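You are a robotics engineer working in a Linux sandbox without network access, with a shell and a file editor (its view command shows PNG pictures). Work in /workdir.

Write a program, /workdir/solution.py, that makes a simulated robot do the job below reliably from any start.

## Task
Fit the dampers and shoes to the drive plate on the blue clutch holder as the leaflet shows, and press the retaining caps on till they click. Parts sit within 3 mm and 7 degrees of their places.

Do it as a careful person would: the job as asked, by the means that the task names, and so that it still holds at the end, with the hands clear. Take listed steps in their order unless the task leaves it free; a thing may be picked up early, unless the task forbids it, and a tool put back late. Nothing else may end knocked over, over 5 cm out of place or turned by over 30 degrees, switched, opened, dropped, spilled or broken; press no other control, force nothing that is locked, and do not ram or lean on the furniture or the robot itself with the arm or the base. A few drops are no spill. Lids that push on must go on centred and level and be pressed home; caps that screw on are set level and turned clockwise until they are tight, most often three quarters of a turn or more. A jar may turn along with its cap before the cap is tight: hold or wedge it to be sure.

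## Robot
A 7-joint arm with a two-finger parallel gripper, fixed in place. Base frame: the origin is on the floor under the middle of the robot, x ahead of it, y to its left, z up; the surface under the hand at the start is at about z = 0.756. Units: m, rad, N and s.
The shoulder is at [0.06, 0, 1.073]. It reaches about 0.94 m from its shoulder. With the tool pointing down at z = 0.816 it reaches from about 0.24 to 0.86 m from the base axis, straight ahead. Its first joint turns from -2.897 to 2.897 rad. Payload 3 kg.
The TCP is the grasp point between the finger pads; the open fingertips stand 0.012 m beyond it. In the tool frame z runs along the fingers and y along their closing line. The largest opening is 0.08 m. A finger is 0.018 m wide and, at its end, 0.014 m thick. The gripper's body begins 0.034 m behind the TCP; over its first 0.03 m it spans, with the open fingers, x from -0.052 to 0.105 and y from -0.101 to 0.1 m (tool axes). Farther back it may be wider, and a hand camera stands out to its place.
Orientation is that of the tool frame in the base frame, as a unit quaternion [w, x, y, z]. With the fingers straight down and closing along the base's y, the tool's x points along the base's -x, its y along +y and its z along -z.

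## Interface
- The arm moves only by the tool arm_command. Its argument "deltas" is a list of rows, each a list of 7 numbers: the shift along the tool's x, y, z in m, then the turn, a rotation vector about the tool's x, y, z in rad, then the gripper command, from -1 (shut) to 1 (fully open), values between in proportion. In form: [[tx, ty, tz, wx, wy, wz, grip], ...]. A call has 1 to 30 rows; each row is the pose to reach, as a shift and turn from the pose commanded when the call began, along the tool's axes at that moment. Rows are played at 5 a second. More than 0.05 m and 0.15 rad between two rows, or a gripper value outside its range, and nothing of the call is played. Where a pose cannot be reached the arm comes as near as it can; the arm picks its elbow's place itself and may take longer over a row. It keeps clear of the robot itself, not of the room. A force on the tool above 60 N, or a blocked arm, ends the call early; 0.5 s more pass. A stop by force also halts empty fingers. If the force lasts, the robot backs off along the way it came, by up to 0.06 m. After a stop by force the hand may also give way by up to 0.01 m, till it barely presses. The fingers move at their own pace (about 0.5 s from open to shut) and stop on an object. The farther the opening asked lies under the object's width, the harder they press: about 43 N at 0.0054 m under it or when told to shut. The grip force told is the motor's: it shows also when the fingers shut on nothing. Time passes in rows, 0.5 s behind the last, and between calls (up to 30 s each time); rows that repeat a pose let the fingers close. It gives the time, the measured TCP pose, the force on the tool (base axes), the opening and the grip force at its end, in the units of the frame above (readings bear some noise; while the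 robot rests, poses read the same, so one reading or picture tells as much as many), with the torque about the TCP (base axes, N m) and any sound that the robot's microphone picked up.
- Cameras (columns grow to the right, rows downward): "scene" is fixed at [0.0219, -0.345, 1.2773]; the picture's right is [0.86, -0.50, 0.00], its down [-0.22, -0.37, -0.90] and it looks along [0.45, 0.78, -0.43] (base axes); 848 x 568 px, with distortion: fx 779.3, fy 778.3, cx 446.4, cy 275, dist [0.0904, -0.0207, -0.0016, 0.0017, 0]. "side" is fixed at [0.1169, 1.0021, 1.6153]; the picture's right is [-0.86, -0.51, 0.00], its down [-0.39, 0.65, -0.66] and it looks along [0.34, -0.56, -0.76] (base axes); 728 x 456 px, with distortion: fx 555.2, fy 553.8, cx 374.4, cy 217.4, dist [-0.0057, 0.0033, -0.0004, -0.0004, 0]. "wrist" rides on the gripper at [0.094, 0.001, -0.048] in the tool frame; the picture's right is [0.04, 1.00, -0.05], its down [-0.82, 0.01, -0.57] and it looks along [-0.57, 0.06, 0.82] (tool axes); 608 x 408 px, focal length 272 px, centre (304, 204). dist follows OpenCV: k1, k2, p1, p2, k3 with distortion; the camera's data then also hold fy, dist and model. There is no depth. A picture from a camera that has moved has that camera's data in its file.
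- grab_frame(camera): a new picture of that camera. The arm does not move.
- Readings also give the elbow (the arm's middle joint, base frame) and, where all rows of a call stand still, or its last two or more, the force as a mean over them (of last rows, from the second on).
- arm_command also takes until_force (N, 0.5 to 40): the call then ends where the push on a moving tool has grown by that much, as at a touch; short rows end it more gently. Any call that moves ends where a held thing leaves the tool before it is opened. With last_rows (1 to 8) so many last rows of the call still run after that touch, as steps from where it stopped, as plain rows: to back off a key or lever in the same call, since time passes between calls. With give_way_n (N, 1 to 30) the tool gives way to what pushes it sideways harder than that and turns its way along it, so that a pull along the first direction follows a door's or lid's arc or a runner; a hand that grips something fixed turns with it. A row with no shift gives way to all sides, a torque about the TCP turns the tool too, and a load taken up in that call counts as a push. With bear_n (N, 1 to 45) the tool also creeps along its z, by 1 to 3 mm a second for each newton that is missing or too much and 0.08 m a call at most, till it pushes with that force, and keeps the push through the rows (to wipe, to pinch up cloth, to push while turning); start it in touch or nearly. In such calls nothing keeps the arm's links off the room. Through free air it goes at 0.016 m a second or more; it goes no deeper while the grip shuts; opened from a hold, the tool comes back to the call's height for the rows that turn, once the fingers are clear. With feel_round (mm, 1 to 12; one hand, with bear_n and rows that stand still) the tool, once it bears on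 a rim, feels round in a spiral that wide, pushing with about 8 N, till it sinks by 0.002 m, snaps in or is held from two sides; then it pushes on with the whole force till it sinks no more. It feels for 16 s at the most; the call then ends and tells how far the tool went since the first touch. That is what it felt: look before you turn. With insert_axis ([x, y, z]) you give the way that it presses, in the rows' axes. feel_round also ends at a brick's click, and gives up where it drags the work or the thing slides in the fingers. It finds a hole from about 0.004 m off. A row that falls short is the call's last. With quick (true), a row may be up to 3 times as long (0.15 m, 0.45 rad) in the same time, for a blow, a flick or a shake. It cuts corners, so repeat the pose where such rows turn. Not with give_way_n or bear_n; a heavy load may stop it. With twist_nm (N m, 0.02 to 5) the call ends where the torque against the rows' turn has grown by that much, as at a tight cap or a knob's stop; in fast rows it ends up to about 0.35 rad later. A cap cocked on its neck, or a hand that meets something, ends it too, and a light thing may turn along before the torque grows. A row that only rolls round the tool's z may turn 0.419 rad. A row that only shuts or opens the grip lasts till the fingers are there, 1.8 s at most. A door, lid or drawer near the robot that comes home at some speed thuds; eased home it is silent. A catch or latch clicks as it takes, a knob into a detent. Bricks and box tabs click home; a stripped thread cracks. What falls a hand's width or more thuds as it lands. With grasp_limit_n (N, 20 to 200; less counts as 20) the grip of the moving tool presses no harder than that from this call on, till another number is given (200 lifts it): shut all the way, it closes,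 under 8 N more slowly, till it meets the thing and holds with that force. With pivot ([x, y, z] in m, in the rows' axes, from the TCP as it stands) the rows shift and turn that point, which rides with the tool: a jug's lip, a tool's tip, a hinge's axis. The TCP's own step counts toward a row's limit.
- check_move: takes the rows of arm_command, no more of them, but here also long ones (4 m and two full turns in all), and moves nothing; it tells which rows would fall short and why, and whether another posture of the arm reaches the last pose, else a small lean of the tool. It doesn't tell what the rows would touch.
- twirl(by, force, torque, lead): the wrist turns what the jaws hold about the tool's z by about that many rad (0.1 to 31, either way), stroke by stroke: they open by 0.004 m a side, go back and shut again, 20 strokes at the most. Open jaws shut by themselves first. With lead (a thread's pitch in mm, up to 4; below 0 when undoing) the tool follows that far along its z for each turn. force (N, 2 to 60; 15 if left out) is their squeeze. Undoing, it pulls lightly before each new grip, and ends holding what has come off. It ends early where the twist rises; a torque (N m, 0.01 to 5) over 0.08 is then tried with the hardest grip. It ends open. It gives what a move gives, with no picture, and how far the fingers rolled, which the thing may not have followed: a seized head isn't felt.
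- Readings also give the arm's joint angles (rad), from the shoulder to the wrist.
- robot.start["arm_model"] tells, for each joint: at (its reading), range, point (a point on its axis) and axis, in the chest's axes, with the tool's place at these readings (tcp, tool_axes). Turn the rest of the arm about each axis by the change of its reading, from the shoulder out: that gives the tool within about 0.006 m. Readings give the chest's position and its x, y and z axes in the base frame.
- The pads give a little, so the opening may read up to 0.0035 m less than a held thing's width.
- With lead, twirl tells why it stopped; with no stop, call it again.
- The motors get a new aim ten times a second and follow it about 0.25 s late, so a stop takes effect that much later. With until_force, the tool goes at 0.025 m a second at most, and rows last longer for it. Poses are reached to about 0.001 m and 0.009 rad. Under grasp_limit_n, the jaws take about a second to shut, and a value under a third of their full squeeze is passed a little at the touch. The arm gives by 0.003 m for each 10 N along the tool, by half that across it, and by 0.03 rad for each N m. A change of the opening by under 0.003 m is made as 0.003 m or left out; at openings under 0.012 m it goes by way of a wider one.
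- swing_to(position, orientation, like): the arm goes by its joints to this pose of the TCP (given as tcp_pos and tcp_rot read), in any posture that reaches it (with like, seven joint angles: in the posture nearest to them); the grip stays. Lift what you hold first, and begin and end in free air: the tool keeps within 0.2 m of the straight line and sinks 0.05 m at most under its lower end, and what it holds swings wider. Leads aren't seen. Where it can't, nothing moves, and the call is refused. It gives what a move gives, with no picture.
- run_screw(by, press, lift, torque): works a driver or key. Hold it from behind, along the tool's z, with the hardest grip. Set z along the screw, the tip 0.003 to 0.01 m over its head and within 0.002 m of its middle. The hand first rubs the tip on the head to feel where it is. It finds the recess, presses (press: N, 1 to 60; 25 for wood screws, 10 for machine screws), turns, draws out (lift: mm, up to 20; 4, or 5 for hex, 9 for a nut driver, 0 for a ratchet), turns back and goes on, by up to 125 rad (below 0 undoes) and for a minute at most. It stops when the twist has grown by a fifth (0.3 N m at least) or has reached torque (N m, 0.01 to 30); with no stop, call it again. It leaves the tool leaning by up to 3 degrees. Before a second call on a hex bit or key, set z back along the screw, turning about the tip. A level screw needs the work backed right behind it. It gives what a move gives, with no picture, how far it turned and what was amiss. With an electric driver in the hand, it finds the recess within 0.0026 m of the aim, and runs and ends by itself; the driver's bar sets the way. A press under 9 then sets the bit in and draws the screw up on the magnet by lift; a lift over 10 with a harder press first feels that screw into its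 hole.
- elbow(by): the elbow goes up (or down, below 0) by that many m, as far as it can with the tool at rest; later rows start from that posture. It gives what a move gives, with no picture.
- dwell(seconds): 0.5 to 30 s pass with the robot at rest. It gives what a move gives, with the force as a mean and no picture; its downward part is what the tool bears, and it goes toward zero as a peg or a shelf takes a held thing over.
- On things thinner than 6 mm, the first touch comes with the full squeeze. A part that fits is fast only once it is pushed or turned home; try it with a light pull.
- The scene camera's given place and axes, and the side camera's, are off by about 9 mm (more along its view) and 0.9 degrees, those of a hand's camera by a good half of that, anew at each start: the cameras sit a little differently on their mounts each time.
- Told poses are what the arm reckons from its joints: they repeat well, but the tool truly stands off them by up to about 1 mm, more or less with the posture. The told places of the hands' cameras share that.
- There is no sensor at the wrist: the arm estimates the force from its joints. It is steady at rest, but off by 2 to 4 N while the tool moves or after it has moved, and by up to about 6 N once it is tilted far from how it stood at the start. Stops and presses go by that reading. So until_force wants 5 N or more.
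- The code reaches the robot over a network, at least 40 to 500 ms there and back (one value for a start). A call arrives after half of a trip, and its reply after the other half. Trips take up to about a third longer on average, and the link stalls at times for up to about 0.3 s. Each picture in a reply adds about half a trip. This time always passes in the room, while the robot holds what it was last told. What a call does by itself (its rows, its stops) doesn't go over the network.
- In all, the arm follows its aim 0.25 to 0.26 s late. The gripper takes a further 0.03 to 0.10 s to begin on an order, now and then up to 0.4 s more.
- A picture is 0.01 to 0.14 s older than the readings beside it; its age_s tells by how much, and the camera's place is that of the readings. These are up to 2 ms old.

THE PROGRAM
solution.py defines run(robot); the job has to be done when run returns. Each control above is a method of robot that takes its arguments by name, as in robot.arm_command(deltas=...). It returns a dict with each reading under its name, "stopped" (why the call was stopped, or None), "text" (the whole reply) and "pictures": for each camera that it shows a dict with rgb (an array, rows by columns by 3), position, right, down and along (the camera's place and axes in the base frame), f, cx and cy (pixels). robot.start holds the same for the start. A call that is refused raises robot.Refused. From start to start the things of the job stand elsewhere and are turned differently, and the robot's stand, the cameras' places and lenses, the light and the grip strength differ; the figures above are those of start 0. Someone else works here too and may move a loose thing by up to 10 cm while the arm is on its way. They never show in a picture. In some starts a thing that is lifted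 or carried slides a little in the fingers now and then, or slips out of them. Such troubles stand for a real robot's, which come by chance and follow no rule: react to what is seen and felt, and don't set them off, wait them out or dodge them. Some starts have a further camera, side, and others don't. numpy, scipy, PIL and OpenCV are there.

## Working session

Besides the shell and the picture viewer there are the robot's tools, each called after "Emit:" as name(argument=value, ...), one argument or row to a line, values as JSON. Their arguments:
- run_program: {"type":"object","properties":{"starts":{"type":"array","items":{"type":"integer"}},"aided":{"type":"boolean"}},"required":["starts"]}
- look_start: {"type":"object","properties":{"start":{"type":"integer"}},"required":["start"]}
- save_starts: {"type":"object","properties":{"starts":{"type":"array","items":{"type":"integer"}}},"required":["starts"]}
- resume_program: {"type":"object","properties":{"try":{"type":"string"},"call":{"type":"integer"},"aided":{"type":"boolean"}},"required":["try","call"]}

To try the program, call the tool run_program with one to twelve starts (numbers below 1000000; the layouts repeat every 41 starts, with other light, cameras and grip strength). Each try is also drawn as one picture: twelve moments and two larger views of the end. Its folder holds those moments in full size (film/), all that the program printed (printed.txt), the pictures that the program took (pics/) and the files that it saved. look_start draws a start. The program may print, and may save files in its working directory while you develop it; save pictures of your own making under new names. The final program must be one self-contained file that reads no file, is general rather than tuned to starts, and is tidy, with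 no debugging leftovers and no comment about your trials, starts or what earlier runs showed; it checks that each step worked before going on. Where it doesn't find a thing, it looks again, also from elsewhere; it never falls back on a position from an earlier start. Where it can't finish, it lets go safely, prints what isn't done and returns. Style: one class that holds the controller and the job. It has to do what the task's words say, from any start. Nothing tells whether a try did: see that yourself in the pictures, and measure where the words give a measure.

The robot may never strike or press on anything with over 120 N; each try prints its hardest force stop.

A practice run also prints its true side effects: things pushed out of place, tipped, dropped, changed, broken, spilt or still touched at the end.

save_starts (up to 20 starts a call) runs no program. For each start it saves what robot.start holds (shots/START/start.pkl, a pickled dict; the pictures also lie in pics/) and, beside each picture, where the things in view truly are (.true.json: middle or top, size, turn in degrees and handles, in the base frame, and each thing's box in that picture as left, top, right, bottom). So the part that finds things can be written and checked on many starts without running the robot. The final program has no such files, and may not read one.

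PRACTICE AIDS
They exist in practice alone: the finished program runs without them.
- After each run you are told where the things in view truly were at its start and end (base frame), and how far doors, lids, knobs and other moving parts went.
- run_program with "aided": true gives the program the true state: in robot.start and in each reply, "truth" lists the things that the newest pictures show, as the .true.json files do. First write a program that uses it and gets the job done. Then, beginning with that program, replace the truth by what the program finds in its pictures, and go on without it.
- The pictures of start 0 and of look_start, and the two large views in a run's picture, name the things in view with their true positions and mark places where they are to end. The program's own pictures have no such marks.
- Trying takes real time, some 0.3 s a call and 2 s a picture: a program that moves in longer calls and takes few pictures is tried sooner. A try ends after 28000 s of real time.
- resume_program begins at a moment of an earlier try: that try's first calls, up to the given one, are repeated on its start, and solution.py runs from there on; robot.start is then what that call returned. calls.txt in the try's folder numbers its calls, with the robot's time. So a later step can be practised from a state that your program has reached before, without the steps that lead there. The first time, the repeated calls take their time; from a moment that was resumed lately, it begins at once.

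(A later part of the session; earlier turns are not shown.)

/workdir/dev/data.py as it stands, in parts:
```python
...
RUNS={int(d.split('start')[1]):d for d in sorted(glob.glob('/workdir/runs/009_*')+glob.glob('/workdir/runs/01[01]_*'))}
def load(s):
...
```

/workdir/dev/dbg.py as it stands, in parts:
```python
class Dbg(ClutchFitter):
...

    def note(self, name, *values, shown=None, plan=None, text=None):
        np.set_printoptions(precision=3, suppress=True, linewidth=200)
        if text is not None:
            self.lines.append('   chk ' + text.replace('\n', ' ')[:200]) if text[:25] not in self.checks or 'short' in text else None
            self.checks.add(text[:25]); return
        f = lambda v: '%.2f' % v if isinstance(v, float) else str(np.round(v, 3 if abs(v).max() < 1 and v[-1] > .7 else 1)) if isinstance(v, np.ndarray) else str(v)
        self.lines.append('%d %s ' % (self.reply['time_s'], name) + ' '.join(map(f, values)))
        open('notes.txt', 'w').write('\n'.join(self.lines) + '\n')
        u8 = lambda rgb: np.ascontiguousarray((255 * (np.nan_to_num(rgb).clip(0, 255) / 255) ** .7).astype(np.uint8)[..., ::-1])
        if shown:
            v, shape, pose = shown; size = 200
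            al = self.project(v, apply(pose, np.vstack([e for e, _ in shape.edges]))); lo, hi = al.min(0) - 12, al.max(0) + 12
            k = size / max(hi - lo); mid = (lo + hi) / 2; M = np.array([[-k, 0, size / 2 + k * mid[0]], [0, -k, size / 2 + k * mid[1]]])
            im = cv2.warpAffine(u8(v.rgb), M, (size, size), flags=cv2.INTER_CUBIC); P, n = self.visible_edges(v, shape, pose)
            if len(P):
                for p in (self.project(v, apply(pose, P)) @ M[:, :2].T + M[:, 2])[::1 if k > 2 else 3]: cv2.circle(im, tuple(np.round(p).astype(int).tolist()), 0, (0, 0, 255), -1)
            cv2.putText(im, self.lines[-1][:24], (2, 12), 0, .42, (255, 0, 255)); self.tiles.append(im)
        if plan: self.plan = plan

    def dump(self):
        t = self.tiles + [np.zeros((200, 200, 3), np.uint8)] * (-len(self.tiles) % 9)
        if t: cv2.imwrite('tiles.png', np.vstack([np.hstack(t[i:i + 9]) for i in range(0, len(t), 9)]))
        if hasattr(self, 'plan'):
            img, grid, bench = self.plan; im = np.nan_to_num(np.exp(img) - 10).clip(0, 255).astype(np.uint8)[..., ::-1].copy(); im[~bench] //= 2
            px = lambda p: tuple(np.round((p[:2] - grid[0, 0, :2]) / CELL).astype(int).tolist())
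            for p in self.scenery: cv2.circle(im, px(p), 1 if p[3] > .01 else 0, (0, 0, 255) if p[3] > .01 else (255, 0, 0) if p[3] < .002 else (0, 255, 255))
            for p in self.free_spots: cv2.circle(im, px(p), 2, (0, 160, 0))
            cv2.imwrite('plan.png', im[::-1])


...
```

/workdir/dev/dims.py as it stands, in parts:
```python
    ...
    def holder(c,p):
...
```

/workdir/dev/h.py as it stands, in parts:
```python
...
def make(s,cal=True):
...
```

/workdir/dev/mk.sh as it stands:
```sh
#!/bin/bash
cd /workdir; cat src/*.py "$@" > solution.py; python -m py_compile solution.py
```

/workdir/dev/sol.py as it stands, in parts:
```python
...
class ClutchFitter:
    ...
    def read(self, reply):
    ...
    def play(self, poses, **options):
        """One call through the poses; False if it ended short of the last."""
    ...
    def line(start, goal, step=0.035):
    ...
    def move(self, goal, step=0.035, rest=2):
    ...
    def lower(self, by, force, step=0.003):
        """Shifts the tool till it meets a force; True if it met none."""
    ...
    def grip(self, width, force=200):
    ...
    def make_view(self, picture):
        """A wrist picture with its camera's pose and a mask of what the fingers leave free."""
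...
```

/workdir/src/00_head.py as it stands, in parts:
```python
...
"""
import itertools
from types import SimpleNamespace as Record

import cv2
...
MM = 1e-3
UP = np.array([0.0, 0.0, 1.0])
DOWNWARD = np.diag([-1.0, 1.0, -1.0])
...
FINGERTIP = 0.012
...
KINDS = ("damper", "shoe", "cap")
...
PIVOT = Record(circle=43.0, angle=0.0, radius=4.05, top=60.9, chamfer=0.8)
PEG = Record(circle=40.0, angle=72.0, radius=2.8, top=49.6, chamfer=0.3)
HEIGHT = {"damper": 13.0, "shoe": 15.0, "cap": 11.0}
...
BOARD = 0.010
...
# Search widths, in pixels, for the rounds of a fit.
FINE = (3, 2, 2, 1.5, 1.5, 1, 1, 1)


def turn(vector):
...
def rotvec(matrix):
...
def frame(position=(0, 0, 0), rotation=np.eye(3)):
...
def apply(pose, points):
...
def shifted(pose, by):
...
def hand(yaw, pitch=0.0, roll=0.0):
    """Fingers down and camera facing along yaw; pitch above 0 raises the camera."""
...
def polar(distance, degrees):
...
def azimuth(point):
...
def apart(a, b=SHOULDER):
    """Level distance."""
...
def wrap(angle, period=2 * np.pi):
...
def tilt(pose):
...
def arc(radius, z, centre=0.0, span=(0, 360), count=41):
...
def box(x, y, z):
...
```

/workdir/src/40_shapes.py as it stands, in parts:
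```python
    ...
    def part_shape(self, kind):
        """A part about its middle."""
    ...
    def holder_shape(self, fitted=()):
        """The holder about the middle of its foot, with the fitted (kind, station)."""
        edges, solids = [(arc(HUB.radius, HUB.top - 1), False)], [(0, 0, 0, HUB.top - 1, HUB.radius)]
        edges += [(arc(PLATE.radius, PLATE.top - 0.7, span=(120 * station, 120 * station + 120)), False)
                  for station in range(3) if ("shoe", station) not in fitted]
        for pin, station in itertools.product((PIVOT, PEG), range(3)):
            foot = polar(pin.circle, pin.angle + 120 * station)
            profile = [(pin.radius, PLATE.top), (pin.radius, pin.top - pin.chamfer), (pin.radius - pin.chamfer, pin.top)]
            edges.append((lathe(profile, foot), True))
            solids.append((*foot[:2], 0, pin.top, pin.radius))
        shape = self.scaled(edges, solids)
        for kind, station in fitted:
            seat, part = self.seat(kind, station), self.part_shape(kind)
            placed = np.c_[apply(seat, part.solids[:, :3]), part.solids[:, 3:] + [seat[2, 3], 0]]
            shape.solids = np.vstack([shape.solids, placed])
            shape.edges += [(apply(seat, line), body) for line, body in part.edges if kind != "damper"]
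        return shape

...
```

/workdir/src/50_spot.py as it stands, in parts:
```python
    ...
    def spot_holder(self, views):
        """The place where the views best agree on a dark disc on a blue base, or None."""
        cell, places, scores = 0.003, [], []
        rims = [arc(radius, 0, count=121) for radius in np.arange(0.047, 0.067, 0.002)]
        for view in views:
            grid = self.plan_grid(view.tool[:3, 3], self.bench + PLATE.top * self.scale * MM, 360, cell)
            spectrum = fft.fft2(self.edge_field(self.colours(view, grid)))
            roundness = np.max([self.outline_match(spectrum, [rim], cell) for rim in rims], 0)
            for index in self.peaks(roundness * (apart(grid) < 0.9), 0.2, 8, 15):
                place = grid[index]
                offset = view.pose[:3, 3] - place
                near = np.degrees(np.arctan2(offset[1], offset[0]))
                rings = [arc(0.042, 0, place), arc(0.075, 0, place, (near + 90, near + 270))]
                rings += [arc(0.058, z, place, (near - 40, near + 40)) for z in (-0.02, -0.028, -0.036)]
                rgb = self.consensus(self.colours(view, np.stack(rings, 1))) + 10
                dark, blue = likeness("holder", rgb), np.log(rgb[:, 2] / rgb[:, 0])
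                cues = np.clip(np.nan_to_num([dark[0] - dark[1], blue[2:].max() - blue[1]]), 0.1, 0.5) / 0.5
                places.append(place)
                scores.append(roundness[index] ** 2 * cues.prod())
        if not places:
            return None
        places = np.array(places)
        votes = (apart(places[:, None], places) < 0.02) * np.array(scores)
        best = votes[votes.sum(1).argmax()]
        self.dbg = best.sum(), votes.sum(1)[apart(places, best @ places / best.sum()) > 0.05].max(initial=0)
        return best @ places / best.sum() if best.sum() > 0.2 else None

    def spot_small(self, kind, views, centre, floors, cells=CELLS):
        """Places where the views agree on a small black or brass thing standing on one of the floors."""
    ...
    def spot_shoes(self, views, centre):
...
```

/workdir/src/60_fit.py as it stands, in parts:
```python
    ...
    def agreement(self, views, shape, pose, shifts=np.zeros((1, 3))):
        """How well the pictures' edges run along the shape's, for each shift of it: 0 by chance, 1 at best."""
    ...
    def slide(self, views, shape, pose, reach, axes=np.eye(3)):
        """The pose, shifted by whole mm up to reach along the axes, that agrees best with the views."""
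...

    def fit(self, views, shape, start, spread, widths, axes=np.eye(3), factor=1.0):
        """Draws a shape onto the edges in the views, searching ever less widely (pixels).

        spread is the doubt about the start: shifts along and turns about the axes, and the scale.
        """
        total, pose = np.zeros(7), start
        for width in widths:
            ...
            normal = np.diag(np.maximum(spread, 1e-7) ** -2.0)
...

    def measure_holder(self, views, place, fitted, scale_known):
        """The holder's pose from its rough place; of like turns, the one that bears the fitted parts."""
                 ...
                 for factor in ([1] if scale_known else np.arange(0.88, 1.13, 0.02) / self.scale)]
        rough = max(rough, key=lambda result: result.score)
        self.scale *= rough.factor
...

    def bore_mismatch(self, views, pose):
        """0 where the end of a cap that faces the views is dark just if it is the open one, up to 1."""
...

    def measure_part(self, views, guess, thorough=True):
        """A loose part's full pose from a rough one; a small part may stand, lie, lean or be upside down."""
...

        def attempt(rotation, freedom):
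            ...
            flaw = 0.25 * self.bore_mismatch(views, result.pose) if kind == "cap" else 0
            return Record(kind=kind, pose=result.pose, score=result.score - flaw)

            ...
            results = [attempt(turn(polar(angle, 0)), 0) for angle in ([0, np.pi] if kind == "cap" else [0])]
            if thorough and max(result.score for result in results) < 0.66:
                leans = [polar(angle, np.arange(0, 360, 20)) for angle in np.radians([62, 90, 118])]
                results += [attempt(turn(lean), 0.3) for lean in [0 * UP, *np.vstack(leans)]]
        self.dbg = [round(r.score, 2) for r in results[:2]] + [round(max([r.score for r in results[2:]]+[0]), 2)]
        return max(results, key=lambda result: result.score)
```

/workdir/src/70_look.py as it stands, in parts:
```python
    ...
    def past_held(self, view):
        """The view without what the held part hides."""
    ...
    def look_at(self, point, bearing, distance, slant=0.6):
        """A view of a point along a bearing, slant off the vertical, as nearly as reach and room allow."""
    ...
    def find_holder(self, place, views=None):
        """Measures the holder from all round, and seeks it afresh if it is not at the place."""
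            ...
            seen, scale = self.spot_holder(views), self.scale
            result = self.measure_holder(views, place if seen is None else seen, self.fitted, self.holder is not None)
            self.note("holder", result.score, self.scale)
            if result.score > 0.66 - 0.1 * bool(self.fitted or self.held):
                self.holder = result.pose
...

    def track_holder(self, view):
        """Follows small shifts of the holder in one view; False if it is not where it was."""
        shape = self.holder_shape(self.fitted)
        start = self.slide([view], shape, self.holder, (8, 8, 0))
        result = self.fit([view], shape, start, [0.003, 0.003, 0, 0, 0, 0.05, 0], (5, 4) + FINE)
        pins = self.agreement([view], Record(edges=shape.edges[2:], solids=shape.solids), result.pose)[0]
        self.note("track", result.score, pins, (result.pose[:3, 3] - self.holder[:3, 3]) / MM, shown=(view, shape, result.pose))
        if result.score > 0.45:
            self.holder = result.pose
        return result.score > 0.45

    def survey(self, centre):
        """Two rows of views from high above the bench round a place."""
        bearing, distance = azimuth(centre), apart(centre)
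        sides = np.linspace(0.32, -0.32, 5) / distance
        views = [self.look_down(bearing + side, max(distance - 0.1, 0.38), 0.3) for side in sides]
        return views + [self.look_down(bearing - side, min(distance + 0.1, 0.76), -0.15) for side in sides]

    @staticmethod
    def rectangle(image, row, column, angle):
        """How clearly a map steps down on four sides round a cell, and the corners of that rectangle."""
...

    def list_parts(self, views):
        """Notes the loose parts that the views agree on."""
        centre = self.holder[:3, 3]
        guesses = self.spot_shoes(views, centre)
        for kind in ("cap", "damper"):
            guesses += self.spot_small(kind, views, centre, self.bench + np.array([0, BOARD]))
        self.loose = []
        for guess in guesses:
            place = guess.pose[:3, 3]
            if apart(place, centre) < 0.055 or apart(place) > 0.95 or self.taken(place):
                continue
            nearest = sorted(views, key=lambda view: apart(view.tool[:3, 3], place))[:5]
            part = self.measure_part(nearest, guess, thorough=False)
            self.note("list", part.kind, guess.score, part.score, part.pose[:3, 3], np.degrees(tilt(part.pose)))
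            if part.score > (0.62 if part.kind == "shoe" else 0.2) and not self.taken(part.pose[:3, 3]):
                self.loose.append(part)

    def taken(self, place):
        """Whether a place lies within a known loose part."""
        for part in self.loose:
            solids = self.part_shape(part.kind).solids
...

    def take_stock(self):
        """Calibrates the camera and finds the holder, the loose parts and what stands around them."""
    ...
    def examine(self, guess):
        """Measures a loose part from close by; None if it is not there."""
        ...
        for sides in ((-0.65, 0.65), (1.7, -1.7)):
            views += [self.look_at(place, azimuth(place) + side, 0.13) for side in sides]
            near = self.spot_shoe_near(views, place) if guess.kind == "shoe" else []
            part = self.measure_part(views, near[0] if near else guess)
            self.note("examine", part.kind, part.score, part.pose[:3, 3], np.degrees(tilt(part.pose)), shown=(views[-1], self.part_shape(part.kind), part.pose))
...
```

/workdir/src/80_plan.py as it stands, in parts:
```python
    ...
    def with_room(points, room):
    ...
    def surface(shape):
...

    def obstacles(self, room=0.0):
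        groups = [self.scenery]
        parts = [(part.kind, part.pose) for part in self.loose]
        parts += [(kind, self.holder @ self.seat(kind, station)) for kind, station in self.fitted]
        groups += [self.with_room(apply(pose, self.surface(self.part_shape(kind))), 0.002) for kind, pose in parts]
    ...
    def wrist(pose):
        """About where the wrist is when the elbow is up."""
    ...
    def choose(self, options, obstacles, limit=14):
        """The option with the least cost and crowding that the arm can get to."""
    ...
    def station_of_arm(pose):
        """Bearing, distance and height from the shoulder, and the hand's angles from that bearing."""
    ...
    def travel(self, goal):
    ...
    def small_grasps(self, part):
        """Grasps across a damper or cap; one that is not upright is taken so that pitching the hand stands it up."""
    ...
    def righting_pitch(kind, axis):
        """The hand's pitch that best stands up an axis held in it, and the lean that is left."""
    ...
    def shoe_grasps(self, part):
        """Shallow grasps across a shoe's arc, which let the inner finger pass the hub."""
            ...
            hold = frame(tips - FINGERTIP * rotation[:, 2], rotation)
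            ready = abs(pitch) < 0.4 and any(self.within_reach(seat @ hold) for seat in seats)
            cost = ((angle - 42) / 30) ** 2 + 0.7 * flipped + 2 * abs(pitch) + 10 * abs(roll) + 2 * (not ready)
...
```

View /workdir/dev/m.png

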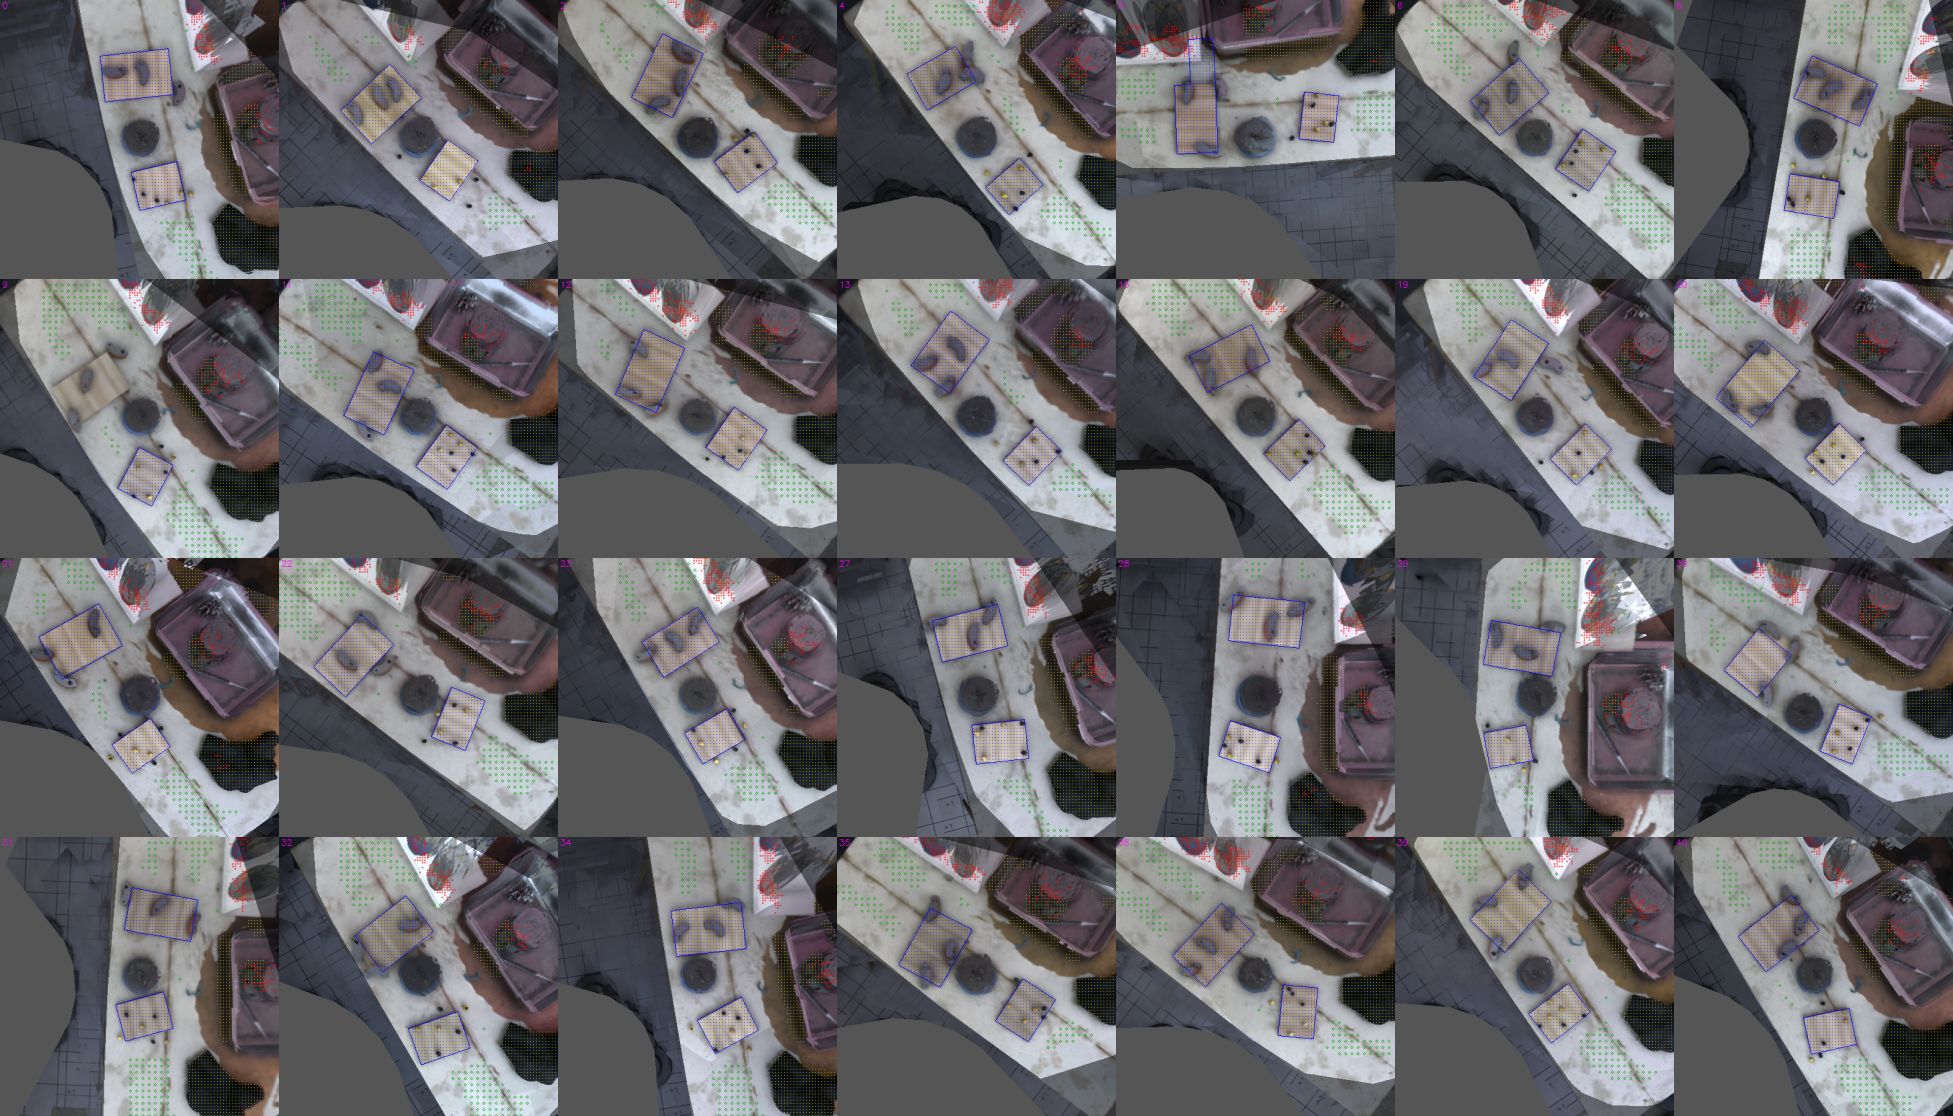

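```bash
cd /workdir && python - <<'EOF'
p='src/40_shapes.py'; s=open(p).read()
s=s.replace(''' for line, body in part.edges if kind != "damper"]''',''' for line, body in part.edges]''')
open(p,'w').write(s)

p='src/60_fit.py'; s=open(p).read()
a=s.index("    def measure_holder"); b=s.index("    def bore_mismatch(")
s=s[:a]+'''    def measure_holder(self, views, place):
        """The holder's pose from its rough place; the first time, also the clutch's scale."""
        foot, doubt = frame([*place[:2], self.bench]), 0.02 * (self.holder is None)
        if doubt:
            bare = self.holder_shape()
            rims = Record(edges=[edge for edge in bare.edges if not edge[1]], solids=bare.solids[:1])
            rough = max((self.fit(views, rims, foot, [0.003, 0.003, 0.0003, 0, 0, 0, doubt], (4, 2, 1.5, 1), factor)
                         for factor in np.arange(0.88, 1.13, 0.02) / self.scale), key=BY_SCORE)
            foot, self.scale = rough.pose, self.scale * rough.factor
        shape, turned = self.holder_shape(self.fitted), []
        for yaw in np.radians(np.arange(0, 360 if len(self.fitted) % 3 else 120, 4)):
            start = self.slide(views[::2], shape, frame(foot[:3, 3], turn(UP * yaw)), (15, 15, 0))
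            turned.append(self.fit(views[::2], shape, start, [0.001, 0.001, 0, 0, 0, 0.05, 0], (3, 1.5, 1)))
        result = max((self.fit(views, shape, rough.pose, [0.003, 0.003, 0.001, 0, 0, 0.05, doubt], FINE)
                      for rough in sorted(turned, key=BY_SCORE)[-6:]), key=BY_SCORE)
        self.scale *= result.factor
        return result

'''+s[b:]
s=s.replace("def fit(self, views, shape, start, spread, widths, axes=np.eye(3), factor=1.0):","def fit(self, views, shape, start, spread, widths=FINE, factor=1.0, axes=np.eye(3)):")
s=s.replace("def measure_part(self, views, guess, thorough=True):","def measure_part(self, views, guess, enough):")
s=s.replace("if thorough and max(result.score for result in results) < 0.66:","if 0.25 < max(result.score for result in results) < enough:")
s=s.replace('''        self.dbg = [round(r.score, 2) for r in results[:2]] + [round(max([r.score for r in results[2:]]+[0]), 2)]\n''','')
s=s.replace("key=lambda result: result.score","key=BY_SCORE")
open(p,'w').write(s)

p='src/50_spot.py'; s=open(p).read()
s=s.replace('''        self.dbg = best.sum(), votes.sum(1)[apart(places, best @ places / best.sum()) > 0.05].max(initial=0)\n''','')
open(p,'w').write(s)

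p='src/00_head.py'; s=open(p).read()
s=s.replace("import itertools\n","import itertools\nfrom operator import attrgetter\n")
s=s.replace("FINE = (3, 2, 2, 1.5, 1.5, 1, 1, 1)\n","FINE = (3, 2, 2, 1.5, 1.5, 1, 1, 1)\nBY_SCORE = attrgetter(\"score\")\n")
open(p,'w').write(s)

p='src/70_look.py'; s=open(p).read()
s=s.replace("result = self.measure_holder(views, place if seen is None else seen, self.fitted, self.holder is not None)","result = self.measure_holder(views, place if seen is None else seen)")
s=s.replace("if result.score > 0.66 - 0.1 * bool(self.fitted or self.held):","if result.score > (0.66 if self.holder is None else 0.55):")
a=s.index("    def track_holder"); b=s.index("    def survey(")
s=s[:a]+'''    def track_holder(self, view):
        """Follows small shifts of the holder in one view; False if it is not where it was."""
        shape, results = self.holder_shape(self.fitted), []
        for yaw in (0, 0.06, -0.06, 0.12, -0.12):
            start = self.slide([view], shape, self.holder @ frame(rotation=turn(UP * yaw)), (8, 8, 0))
            results.append(self.fit([view], shape, start, [0.003, 0.003, 0, 0, 0, 0.05, 0]))
        result = max(results, key=BY_SCORE)
        self.note("track", result.score, (result.pose[:3, 3] - self.holder[:3, 3]) / MM, np.degrees(rotvec(result.pose @ inv(self.holder))[2]), shown=(view, shape, result.pose))
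        if result.score > 0.5:
            self.holder = result.pose
        return result.score > 0.5

    def pin_shape(self, kind, station):
        """The pin that takes a part, as far as the other parts leave it in view."""
        shape = self.holder_shape([other for other in self.fitted if other != (kind, station)])
        axis = self.seat("damper" if kind == "damper" else "cap", station)[:3, 3]
        shape.edges = [(line, body) for line, body in shape.edges if body and apart(line.mean(0), axis) < MM]
        return shape

'''+s[b:]
a=s.index("    def list_parts"); b=s.index("    def taken(")
s=s[:a]+'''    def list_parts(self, views):
        """Notes the loose parts that the views agree on."""
        centre = self.holder[:3, 3]
        guesses = self.spot_shoes(views, centre)
        for kind in ("cap", "damper"):
            guesses += self.spot_small(kind, views, centre, self.bench + np.array([0, BOARD]))
        clutter, self.loose = self.scenery[self.scenery[:, 2] > self.bench + 0.03, :3], []
        for guess in guesses:
            place = guess.pose[:3, 3]
            if apart(place, centre) < 0.055 or apart(place) > 0.95 or self.taken(place):
                continue
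            if (apart(clutter, place) < 0.03).sum() > 6:
                continue
            nearest = sorted(views, key=lambda view: apart(view.tool[:3, 3], place))[:5]
            part = self.measure_part(nearest, guess, enough=0.54)
            self.note("list", part.kind, guess.score, part.score, part.pose[:3, 3], np.degrees(tilt(part.pose)))
            if part.score > (0.62 if part.kind == "shoe" else 0.42) and not self.taken(part.pose[:3, 3]):
                self.loose.append(part)

'''+s[b:]
s=s.replace("part = self.measure_part(views, near[0] if near else guess)","part = self.measure_part(views, near[0] if near else guess, enough=0.66)")
s=s.replace("azimuth(place) + side, 0.13) for side in sides]","azimuth(place) + side, 0.135) for side in sides]")
open(p,'w').write(s)

p='src/80_plan.py'; s=open(p).read()
s=s.replace('''    def obstacles(self, room=0.0):
        groups = [self.scenery]
        parts = [(part.kind, part.pose) for part in self.loose]
''','''    def obstacles(self, room=0.0, without=None):
        groups = [self.scenery]
        parts = [(part.kind, part.pose) for part in self.loose if part is not without]
''')
s=s.replace("ready = abs(pitch) < 0.4 and any(","ready = -0.2 < pitch < 0.4 and any(")
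open(p,'w').write(s)
EOF
cat > src/90_job.py <<'EOF'

    # ------------------------------------------------------------------ handling parts

    def open_stations(self, kind):
        return [station for station in range(3) if (kind, station) not in self.fitted]

    def strike_off(self, part):
        self.loose = [other for other in self.loose if other is not part]

    def next_part(self, kind):
        """Measures the likeliest loose part of a kind; surveys the bench anew if the list fails."""
        for surveyed in (False, True):
            if surveyed:
                self.list_parts(self.survey(self.holder[:3, 3]))
            likeliest = sorted((part for part in self.loose if part.kind == kind), key=BY_SCORE, reverse=True)
            for part in sorted(likeliest[:len(self.open_stations(kind)) + 2 * surveyed], key=attrgetter("tries")):
                part.tries += 1
                seen = self.examine(part)
                if seen is not None:
                    part.pose = seen.pose
                    return part
                self.strike_off(part)
        raise RuntimeError(f"no loose {kind} is to be seen")

    def pick(self, part):
        shape, obstacles = self.part_shape(part.kind), self.obstacles(without=part)
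        foot = apply(part.pose, self.surface(shape))[:, 2].min()
        options = self.shoe_grasps(part) if part.kind == "shoe" else self.small_grasps(part)
        grasp = self.choose(options, obstacles[obstacles[:, 2] > foot + 0.004], limit=10 * part.tries)
        self.note("grasp", grasp.cost, grasp.total, np.degrees(self.station_of_arm(grasp.pose)[3:]), grasp.ready)
        self.width = grasp.width
        self.travel(shifted(grasp.pose, 0.03 * grasp.away))
        view = self.snap()
        seen = self.fit([view], shape, part.pose, [0.002, 0.002, 0, 0, 0, 0, 0])
        self.note("hover", seen.score, (seen.pose[:3, 3] - part.pose[:3, 3]) / MM, shown=(view, shape, seen.pose))
        if seen.score < 0.4:
            raise RuntimeError(f"the {part.kind} is no longer where it was")
        goal = (seen.pose @ inv(part.pose) @ grasp.pose)[:3, 3]
        for short in (0.005, 0):
            if not self.lower(goal + short * grasp.away - self.pose[:3, 3], 7):
                self.note("touch", (self.pose[:3, 3] - goal) / MM, self.force)
                if (self.pose[:3, 3] - goal) @ grasp.away > 0.003:
                    self.remember_block()
                    raise RuntimeError(f"something is in the way to the {part.kind}")
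                self.move(shifted(self.aim, 0.001 * UP))
                break
        self.grip(0, 20 if part.kind == "damper" else 200)
        self.note("grip", self.opening / MM, (grasp.width - grasp.gap) / MM, (self.pose[:3, 3] - goal) / MM)
        if abs(self.opening - (grasp.width - grasp.gap)) > 0.0045:
            self.grip(grasp.width)
            raise RuntimeError(f"the fingers missed the {part.kind}")
        self.strike_off(part)
        self.held = Record(kind=part.kind, grip=inv(self.pose) @ seen.pose, ready=grasp.ready, opening=self.opening)
        self.move(shifted(self.aim, 0.012 * grasp.away), 0.004, 0)
        self.move(shifted(self.aim, 0.025 * UP), 0.012)

    def remember_block(self):
        tips = box([0], (-self.width / 2 - 0.007, self.width / 2 + 0.007), [FINGERTIP])
        self.scenery = np.vstack([self.scenery, self.with_room(apply(self.pose, tips), 0.003)])

    def holding(self):
        """Whether the part is still between the fingers; if it fell, the bench has to be surveyed anew."""
        if self.held is not None and self.opening < self.held.opening - 0.005:
            self.held, self.loose = None, []
        return self.held is not None

    def measure_held(self, view):
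        """Finds how the part sits between the fingers; one that sits badly is no longer ready to be fitted."""
        if not self.holding():
            raise RuntimeError("the part slipped out of the fingers")
        held, axes = self.held, view.tool[:3, :3]
        shape = self.part_shape(held.kind)
        if held.kind == "shoe":
            starts = [self.slide([view], shape, view.tool @ frame(rotation=turn([0, pitch, 0])) @ held.grip, (4, 1, 4), axes)
                      for pitch in (-0.2, -0.1, 0, 0.1, 0.2)] + [view.tool @ held.grip]
            spread = [0.002, 0.002, 0.002, 0.05, 0.05, 0.05, 0]
        else:
            starts = [self.slide([view], shape, view.tool @ frame(held.grip[2, 3] * UP, DOWNWARD), (0, 0, 6), axes)]
            spread = [0, 0.0005, 0.002, 0, 0, 0, 0]
        result = max((self.fit([view], shape, start, spread, axes=axes) for start in starts), key=BY_SCORE)
        self.note("held", result.score, (inv(view.tool) @ result.pose)[:3, 3] / MM, np.degrees(rotvec(inv(view.tool) @ result.pose @ inv(held.grip))) * (held.kind == "shoe"), self.opening / MM, shown=(view, shape, result.pose))
        if result.score > 0.4:
            held.grip = inv(view.tool) @ result.pose
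        else:
            held.ready = False

    def release(self, by):
        """Opens the fingers a little, draws them up, and shuts them to feel that the part has stayed behind."""
        self.grip(self.opening + by)
        self.move(shifted(self.aim, 0.016 * UP), 0.004, 0)
        self.move(shifted(self.aim, 0.024 * UP), 0.012)
        self.grip(0, 20)
        self.note("released", self.opening / MM)
        if self.opening > 0.005:
            self.held.ready = False
            raise RuntimeError(f"the {self.held.kind} clung to a finger")
        self.held = None

    def set_down(self):
        """Puts the held part on bare bench, as upright as the hand's pitch allows, to take it anew."""
        held, options = self.held, []
        points = apply(held.grip, self.surface(self.part_shape(held.kind)))
        lowest = np.vstack([points, box((-0.009, 0.009), [0], [FINGERTIP])])
        best = self.righting_pitch(held.kind, held.grip[:3, 2])[0]
        for spot, side, eased in itertools.product(self.free_spots, np.arange(-1.8, 3.5, 0.45), (0, 0.1)):
            rotation = hand(azimuth(spot) + side, best - np.clip(best, -eased, eased))
            place = spot - rotation @ held.grip[:3, 3]
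            place[2] = self.bench - (lowest @ rotation[2]).min() + 0.001
            cost = 2 * apart(spot, self.pose[:3, 3]) + 20 * max(abs(apart(spot) - 0.57) - 0.13, 0) + 0.2 * abs(side)
            if apart(spot, self.holder[:3, 3]) > 0.14:
                options.append(Record(pose=frame(place, rotation), cost=cost + 20 * eased, width=self.opening + 0.03))
        chosen = self.choose(options, self.obstacles(room=0.003))
        self.note("set down", chosen.cost, chosen.total, chosen.pose[:3, 3], np.degrees(self.station_of_arm(chosen.pose)[3:]))
        self.travel(shifted(chosen.pose, 0.035 * UP))
        if not self.lower(-0.035 * UP, 6):
            self.note("touch", (self.pose[:3, 3] - chosen.pose[:3, 3]) / MM, self.force)
            self.move(shifted(self.aim, 0.001 * UP))
        pose = self.pose @ held.grip
        pose[2, 3] = self.bench + 0.007
        self.release(0.007)
        self.loose.append(Record(kind=held.kind, pose=pose, score=1, tries=0))

    def plan_fitting(self):
        """The open station and the tool's pose at which the held part is seated there."""
        held, options = self.held, []
        solids = self.holder_shape(self.fitted).solids
        for station in self.open_stations(held.kind):
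            seat = self.seat(held.kind, station)
            others = solids[apart(solids[:, :3], seat[:3, 3]) > 0.012]
            for spin in [0] if held.kind == "shoe" else np.radians(np.arange(0, 360, 15)):
                local = seat @ frame(rotation=turn(spin * UP)) @ inv(held.grip)
                hidden = self.hidden(arc(0.005, 0, seat[:3, 3]), apply(local, self.mount[:3, 3]), others).mean()
                pose = self.holder @ local
                options.append(Record(pose=shifted(pose, 0.03 * UP * (held.kind == "shoe")), station=station,
                                      seat=local @ held.grip, width=self.opening + 0.008,
                                      cost=0.3 * abs(self.station_of_arm(pose)[3]) + hidden * (held.kind != "shoe")))
        obstacles = self.obstacles()
        return self.choose(options, obstacles[obstacles[:, 2] > (self.holder @ seat)[2, 3] + 0.007])

    def sight(self, plan):
        """The tool's pose that seats the held part, from one picture of the part and its pin."""
        kind, view = self.held.kind, self.snap()
        self.measure_held(view)
        view = self.past_held(view)
        if not self.track_holder(view):
            self.rise()
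            self.find_holder(self.holder[:3, 3])
            raise RuntimeError("the holder was not where it had been")
        if not self.held.ready:
            raise RuntimeError(f"the {kind} sits badly between the fingers")
        pin = self.fit([view], self.pin_shape(kind, plan.station), self.holder, [0.00015, 0.00015, 0, 0, 0, 0, 0], FINE[3:])
        self.note("pin", pin.score, view.tool[:3, :3].T @ (pin.pose[:3, 3] - self.holder[:3, 3]) / MM, shown=(view, self.pin_shape(kind, plan.station), pin.pose))
        return pin.pose @ plan.seat @ inv(self.held.grip)

    def slide_on(self, goal, ledge):
        """Lines the part up just above a ledge and lowers it gently; returns how far above the goal it stops."""
        self.move(frame(self.aim[:3, 3], goal))
        for height in (0.004, 0.0025, 0.0015):
            self.move(shifted(self.aim, goal[:3, 3] + (ledge + height) * UP - self.pose[:3, 3]))
        self.note("aligned", (self.pose[:3, 3] - goal[:3, 3] - ledge * UP) / MM)
        for _ in range(4):
            before = self.pose[2, 3]
            free = self.lower((goal[2, 3] - self.pose[2, 3]) * UP, 7, 0.002)
            self.note("lowered", free, (self.pose[:3, 3] - goal[:3, 3]) / MM, ledge / MM, self.force)
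            if free or before - self.pose[2, 3] < 0.0005:
                break
        if not self.holding():
            raise RuntimeError("the part slipped out of the fingers")
        return self.pose[2, 3] - goal[2, 3]

    def thread(self, plan):
        """Brings the held part down over its pin, and a shoe also over its damper, feeling about if it catches."""
        kind, size = self.held.kind, self.scale * MM
        pin = ((PEG if kind == "damper" else PIVOT).top + HEIGHT[kind] / 2) * size - plan.seat[2, 3]
        shifts = [0 * UP, 0 * UP, *polar(0.0009, np.arange(0, 720, 144)), *polar(0.0018, np.arange(0, 1080, 135))]
        stages = [(pin, 0.012, [frame(shift) for shift in shifts])]
        if kind == "shoe":
            swings = [frame(rotation=turn(UP * angle)) for angle in (0, 0.015, -0.015, 0.03, -0.03)]
            stages.append((HEIGHT["damper"] * size, 0.004, swings))
        self.travel(shifted(self.holder @ plan.seat @ inv(self.held.grip), 0.045 * UP))
        goal, left = self.sight(plan), np.inf
        for ledge, hover, nudges in stages:
            while left > ledge - 0.004:
                if not nudges:
                    self.held.ready = False
                    raise RuntimeError(f"the {kind} does not go onto its pin")
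                self.move(shifted(goal, (ledge + hover) * UP), 0.006)
                goal = self.sight(plan)
                pivot = self.holder @ self.seat("cap", plan.station)
                left = self.slide_on(pivot @ nudges.pop(0) @ inv(pivot) @ goal, ledge)

    def fit_held(self):
        """Carries the held part to the holder, seats it and checks it."""
        kind = self.held.kind
        self.measure_held(self.snap())
        plan = self.plan_fitting()
        self.thread(plan)
        if kind == "cap":
            self.press(48, until_click=True)
        self.release(0.003 if kind == "shoe" else 0.008)
        self.fitted.append((kind, plan.station))
        self.make_sure(kind, plan.station)

    def press(self, force, until_click=False):
        """Bears down in steps, yielding to side forces, and eases off again."""
        start, idle = self.aim, self.force
        for _ in range(int(force / 3) + 4):
            if until_click and self.clicked or self.force[2] > force:
                break
            side = (self.force - idle) * [1, 1, 0]
            if not self.play([shifted(self.aim, 0.0001 * side - 0.0016 * UP)] * 2):
                break
        self.note("pressed", self.clicked, self.force, (self.pose[:3, 3] - start[:3, 3]) / MM, (self.aim[:3, 3] - start[:3, 3]) / MM)
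        self.move(frame([*start[:2, 3], self.pose[2, 3]], start), 0.004)

    def height_over_seat(self, kind, station):
        """How far a part on its pin stands above its seat; None if it is not on the pin."""
        shape, seat = self.part_shape(kind), self.seat(kind, station)
        for side in (None, 0, 1.0, -1.0):
            place = apply(self.holder, seat[:3, 3] * [0.5, 0.5, 1])
            view = self.snap() if side is None else self.look_at(place, azimuth(place) + side, 0.135, 0.65)
            if not self.track_holder(view):
                self.find_holder(self.holder[:3, 3])
                continue
            start = self.slide([view], shape, shifted(self.holder @ seat, 0.008 * UP), (0, 0, 9))
            result = self.fit([view], shape, start, [0.0001, 0.0001, 0.002, 0, 0, 0.01, 0])
            bare = 0.5 if kind == "shoe" else self.agreement([view], self.pin_shape(kind, station), self.holder)[0]
            self.note("seated", kind, result.score, bare, (result.pose[:3, 3] - (self.holder @ seat)[:3, 3]) / MM, shown=(view, shape, result.pose))
            if result.score > max(0.3, bare):
                return result.pose[2, 3] - (self.holder @ seat)[2, 3]
        return None

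    def make_sure(self, kind, station):
        """Checks that a part is home, and pushes it down with the fingertips if it is not."""
        for _ in range(3):
            height = self.height_over_seat(kind, station)
            if height is None:
                self.fitted.remove((kind, station))
                raise RuntimeError(f"the {kind} did not stay on its pin")
            if self.clicked if kind == "cap" else height < 0.002:
                return
            self.tamp(kind, station, height)

    def tamp(self, kind, station, height):
        pin = self.seat("cap" if kind == "shoe" else kind, station)[:3, 3]
        top = self.seat(kind, station)[2, 3] + HEIGHT[kind] / 2 * self.scale * MM
        place = apply(self.holder, [*pin[:2], top + FINGERTIP])
        width = 0.012 if kind == "shoe" else 0
        options = [Record(pose=frame(place, hand(azimuth(place) + side)), cost=abs(side) / 3, width=width)
                   for side in np.arange(-1.5, 1.6, 0.25)]
        obstacles = self.obstacles()
        obstacles = obstacles[(apart(obstacles[:, :3], place) > 0.009) & (obstacles[:, 2] > place[2] - FINGERTIP + 0.001)]
        pose = self.choose(options, obstacles).pose
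        self.grip(width)
        self.travel(shifted(pose, (height + 0.025) * UP))
        self.lower(-(height + 0.025) * UP, 6)
        self.press(50 if kind == "cap" else 15, until_click=kind == "cap")
        self.move(shifted(self.aim, 0.035 * UP), 0.01)

    def rise(self):
        self.move(shifted(self.aim, max(0.0, self.bench + 0.115 - self.aim[2, 3]) * UP), 0.01)

    def run(self):
        self.take_stock()
        for kind in KINDS:
            for _ in range(12):
                if not self.open_stations(kind):
                    break
                try:
                    self.clicked = False
                    if not self.holding():
                        self.pick(self.next_part(kind))
                    if self.held.ready:
                        self.fit_held()
                    else:
                        self.set_down()
                except (RuntimeError, self.robot.Refused) as setback:
                    print(f"Trying again: {setback}.")
                    self.note("SETBACK", setback)
                    self.rise()
            if self.open_stations(kind):
                break
        self.rise()
        print("fitted", len(self.fitted))
EOF
sed -i 's/return Record(kind=kind, pose=result.pose, score=result.score - flaw)/return Record(kind=kind, pose=result.pose, score=result.score - flaw, tries=0)/' src/60_fit.py
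python - <<'EOF'
p='/workdir/dev/dbg.py'; s=open(p).read()
s=s.replace('''    def note(self''','''    states = []; truth = []

    def snap(self):
        r = self.robot.grab_frame(camera="wrist"); self.truth = r.get('truth', [])
        import copy
        self.states.append(copy.deepcopy({k: getattr(self, k) for k in 'mount fix bench scale holder fitted loose held opening width aim pose'.split()}) | dict(truth=self.truth, time=self.reply['time_s']))
        return self.make_view(r["pictures"]["wrist"])

    def note(self''',1)
s=s.replace('''        open('notes.txt', 'w')''','''        if name in ('held', 'examine') and self.truth:
            v, _, pose = shown; t = min([t for t in self.truth if 'centre' in t], key=lambda t: norm(t['centre'] - pose[:3, 3]))
            e = t['centre'] - apply(pose, [-.0026, -.0025, 0] if 'shoe' in t['name'] else [0, 0, 0])
            self.lines[-1] += ' T%s %s' % (np.round((v.tool[:3, :3].T @ e if name == 'held' else e) / MM, 1), t.get('tilt'))
        if shown: self.lines[-1] += ' #%d' % (len(self.states) - 1)
        open('notes.txt', 'w')''')
s=s.replace('''    def dump(self):
''','''    def dump(self):
        import pickle; pickle.dump((self.states, self.scenery, self.free_spots), open('states.pkl', 'wb'))
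''')
s=s.replace("size = 200","size = 150").replace("(200, 200, 3)","(150, 150, 3)").replace("% 9)","% 12)").replace("t[i:i + 9]","t[i:i + 12]").replace("len(t), 9)","len(t), 12)").replace("[:24]","[:20]")
open(p,'w').write(s)
EOF
cd dev; cat > t23.py <<'EOF'
from h import *
import json
for s in sorted(RUNS):
    c,V,things,parts=make(s); c.holder=None; c.fitted=[]; sc,H=pickle.load(open(f'cache/H{s}.pkl','rb')); t=time.time()
    r=c.measure_holder(V['cal'],c.spot_holder(V['cal']))
    print(s,'%.2f %.3f %.2f %.2f %.1fs'%(r.score,c.scale-sc,norm(r.pose[:3,3]-H[:3,3])*1e3,np.degrees(wrap(rotvec(r.pose@inv(H))[2],2*np.pi/3)),time.time()-t),end=' | ')
R='/workdir/runs/015_start0/pics/'
fs=sorted(glob.glob(R+'*wrist.png'))
def pic(f):
    p=json.load(open(f[:-3]+'json')); p['rgb']=cv2.imread(f)[...,::-1]; return p
c,V,things,parts=make(0); c.scale,c.holder=pickle.load(open(f'cache/H0.pkl','rb')); c.fitted=[(k,s) for k in KINDS[:2] for s in range(3)]
T=[float(l.split()[1]) for l in open(R+'../calls.txt') if 'grab' in l]
for end in (461,508,555):
    k=np.searchsorted(T,end); W=[c.make_view(pic(f)) for f in fs[1:][k-6:k]]; p=c.spot_holder(W); t=time.time(); r=c.measure_holder(W,p); print(p,r.score,r.pose[:3,3],time.time()-t)
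EOF
python t23.py
```

```text
0 0.79 -0.000 0.01 -0.00 6.4s | 1 0.75 -0.000 0.03 0.00 6.4s | 2 0.80 -0.000 0.00 -0.00 6.1s | 4 0.77 0.000 0.03 0.00 5.7s | 5 0.78 -0.000 0.00 0.00 6.2s | 6 0.76 -0.000 0.01 -0.00 5.5s | 8 0.80 0.000 0.01 0.00 6.4s | 9 0.78 -0.002 0.32 0.15 5.3s | 11 0.77 0.000 0.01 0.00 5.9s | 12 0.75 0.001 0.10 -0.08 5.1s | 13 0.74 0.000 0.05 -0.01 5.5s | 15 0.79 0.000 0.04 -0.00 5.6s | 19 0.78 -0.000 0.01 0.00 5.5s | 20 0.76 -0.000 0.00 -0.00 5.3s | 21 0.76 -0.000 0.03 0.00 6.1s | 22 0.74 0.001 0.10 0.03 5.8s | 23 0.75 0.000 0.05 -0.00 5.7s | 27 0.79 -0.000 0.02 0.01 6.0s | 28 0.82 0.000 0.03 0.00 6.4s | 29 0.74 -0.000 0.01 -0.00 5.9s | 30 0.74 0.000 0.05 0.01 5.4s | 31 0.76 0.000 0.03 0.00 6.0s | 32 0.78 -0.000 0.05 0.00 6.4s | 34 0.78 -0.000 0.02 0.00 6.0s | 35 0.77 0.000 0.05 0.01 7.5s | 36 0.75 0.000 0.02 -0.00 5.5s | 39 0.77 -0.000 0.01 -0.00 5.9s | 40 0.78 0.000 0.02 0.00 5.7s | [0.424 0.292 0.793] 0.7448642372161692 [0.418 0.29  0.756] 7.7240355014801025
[0.423 0.292 0.793] 0.7440905123629346 [0.418 0.29  0.756] 8.625699281692505
[0.421 0.293 0.793] 0.7467053984108492 [0.418 0.29  0.757] 8.552727699279785
```

```bash
cd /workdir && cat > dev/x2.py <<'EOF'


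class X(Dbg):
    def run(self):
        self.take_stock()
        T = {tuple(t['centre']): t for s in self.states for t in s['truth'] if t['name'] in ('rubber damper', 'retaining cap', 'clutch shoe')}
        odd = [t for t in T.values() if (t['tilt'] > 30 and not (t['name'] == 'rubber damper' and t['tilt'] > 170)) or apart(np.array(t['centre'])) > 0.83]
        for t in odd[-1:] if len(odd) < 2 else [o for o in odd if 'shoe' not in o['name']][-1:]:
            kind = t['name'].split()[1]
            self.note('TARGET', t)
            for p in self.loose:
                if apart(p.pose[:3, 3], np.array(t['centre'])) < 0.012: p.score = 0.99
            self.open_stations = lambda kind: [0]
            for _ in range(7):
                try:
                    if not self.holding():
                        self.pick(self.next_part(kind))
                    self.snap(); self.note('inhand', [(np.round(apply(inv(self.pose), u['centre']) / MM), u['tilt']) for u in self.truth if 'tilt' in u and norm(u['centre'] - self.pose[:3, 3]) < 0.04], self.held.grip[:3, 3] / MM, self.opening / MM)
                    if self.held.ready:
                        self.note('READY'); return
                    self.set_down()
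                except (RuntimeError, self.robot.Refused) as setback:
                    self.note("SETBACK", setback)
                    self.rise()


Dbg = X
EOF
dev/mk.sh dev/dbg.py dev/x2.py
```

```text
(no output)
```

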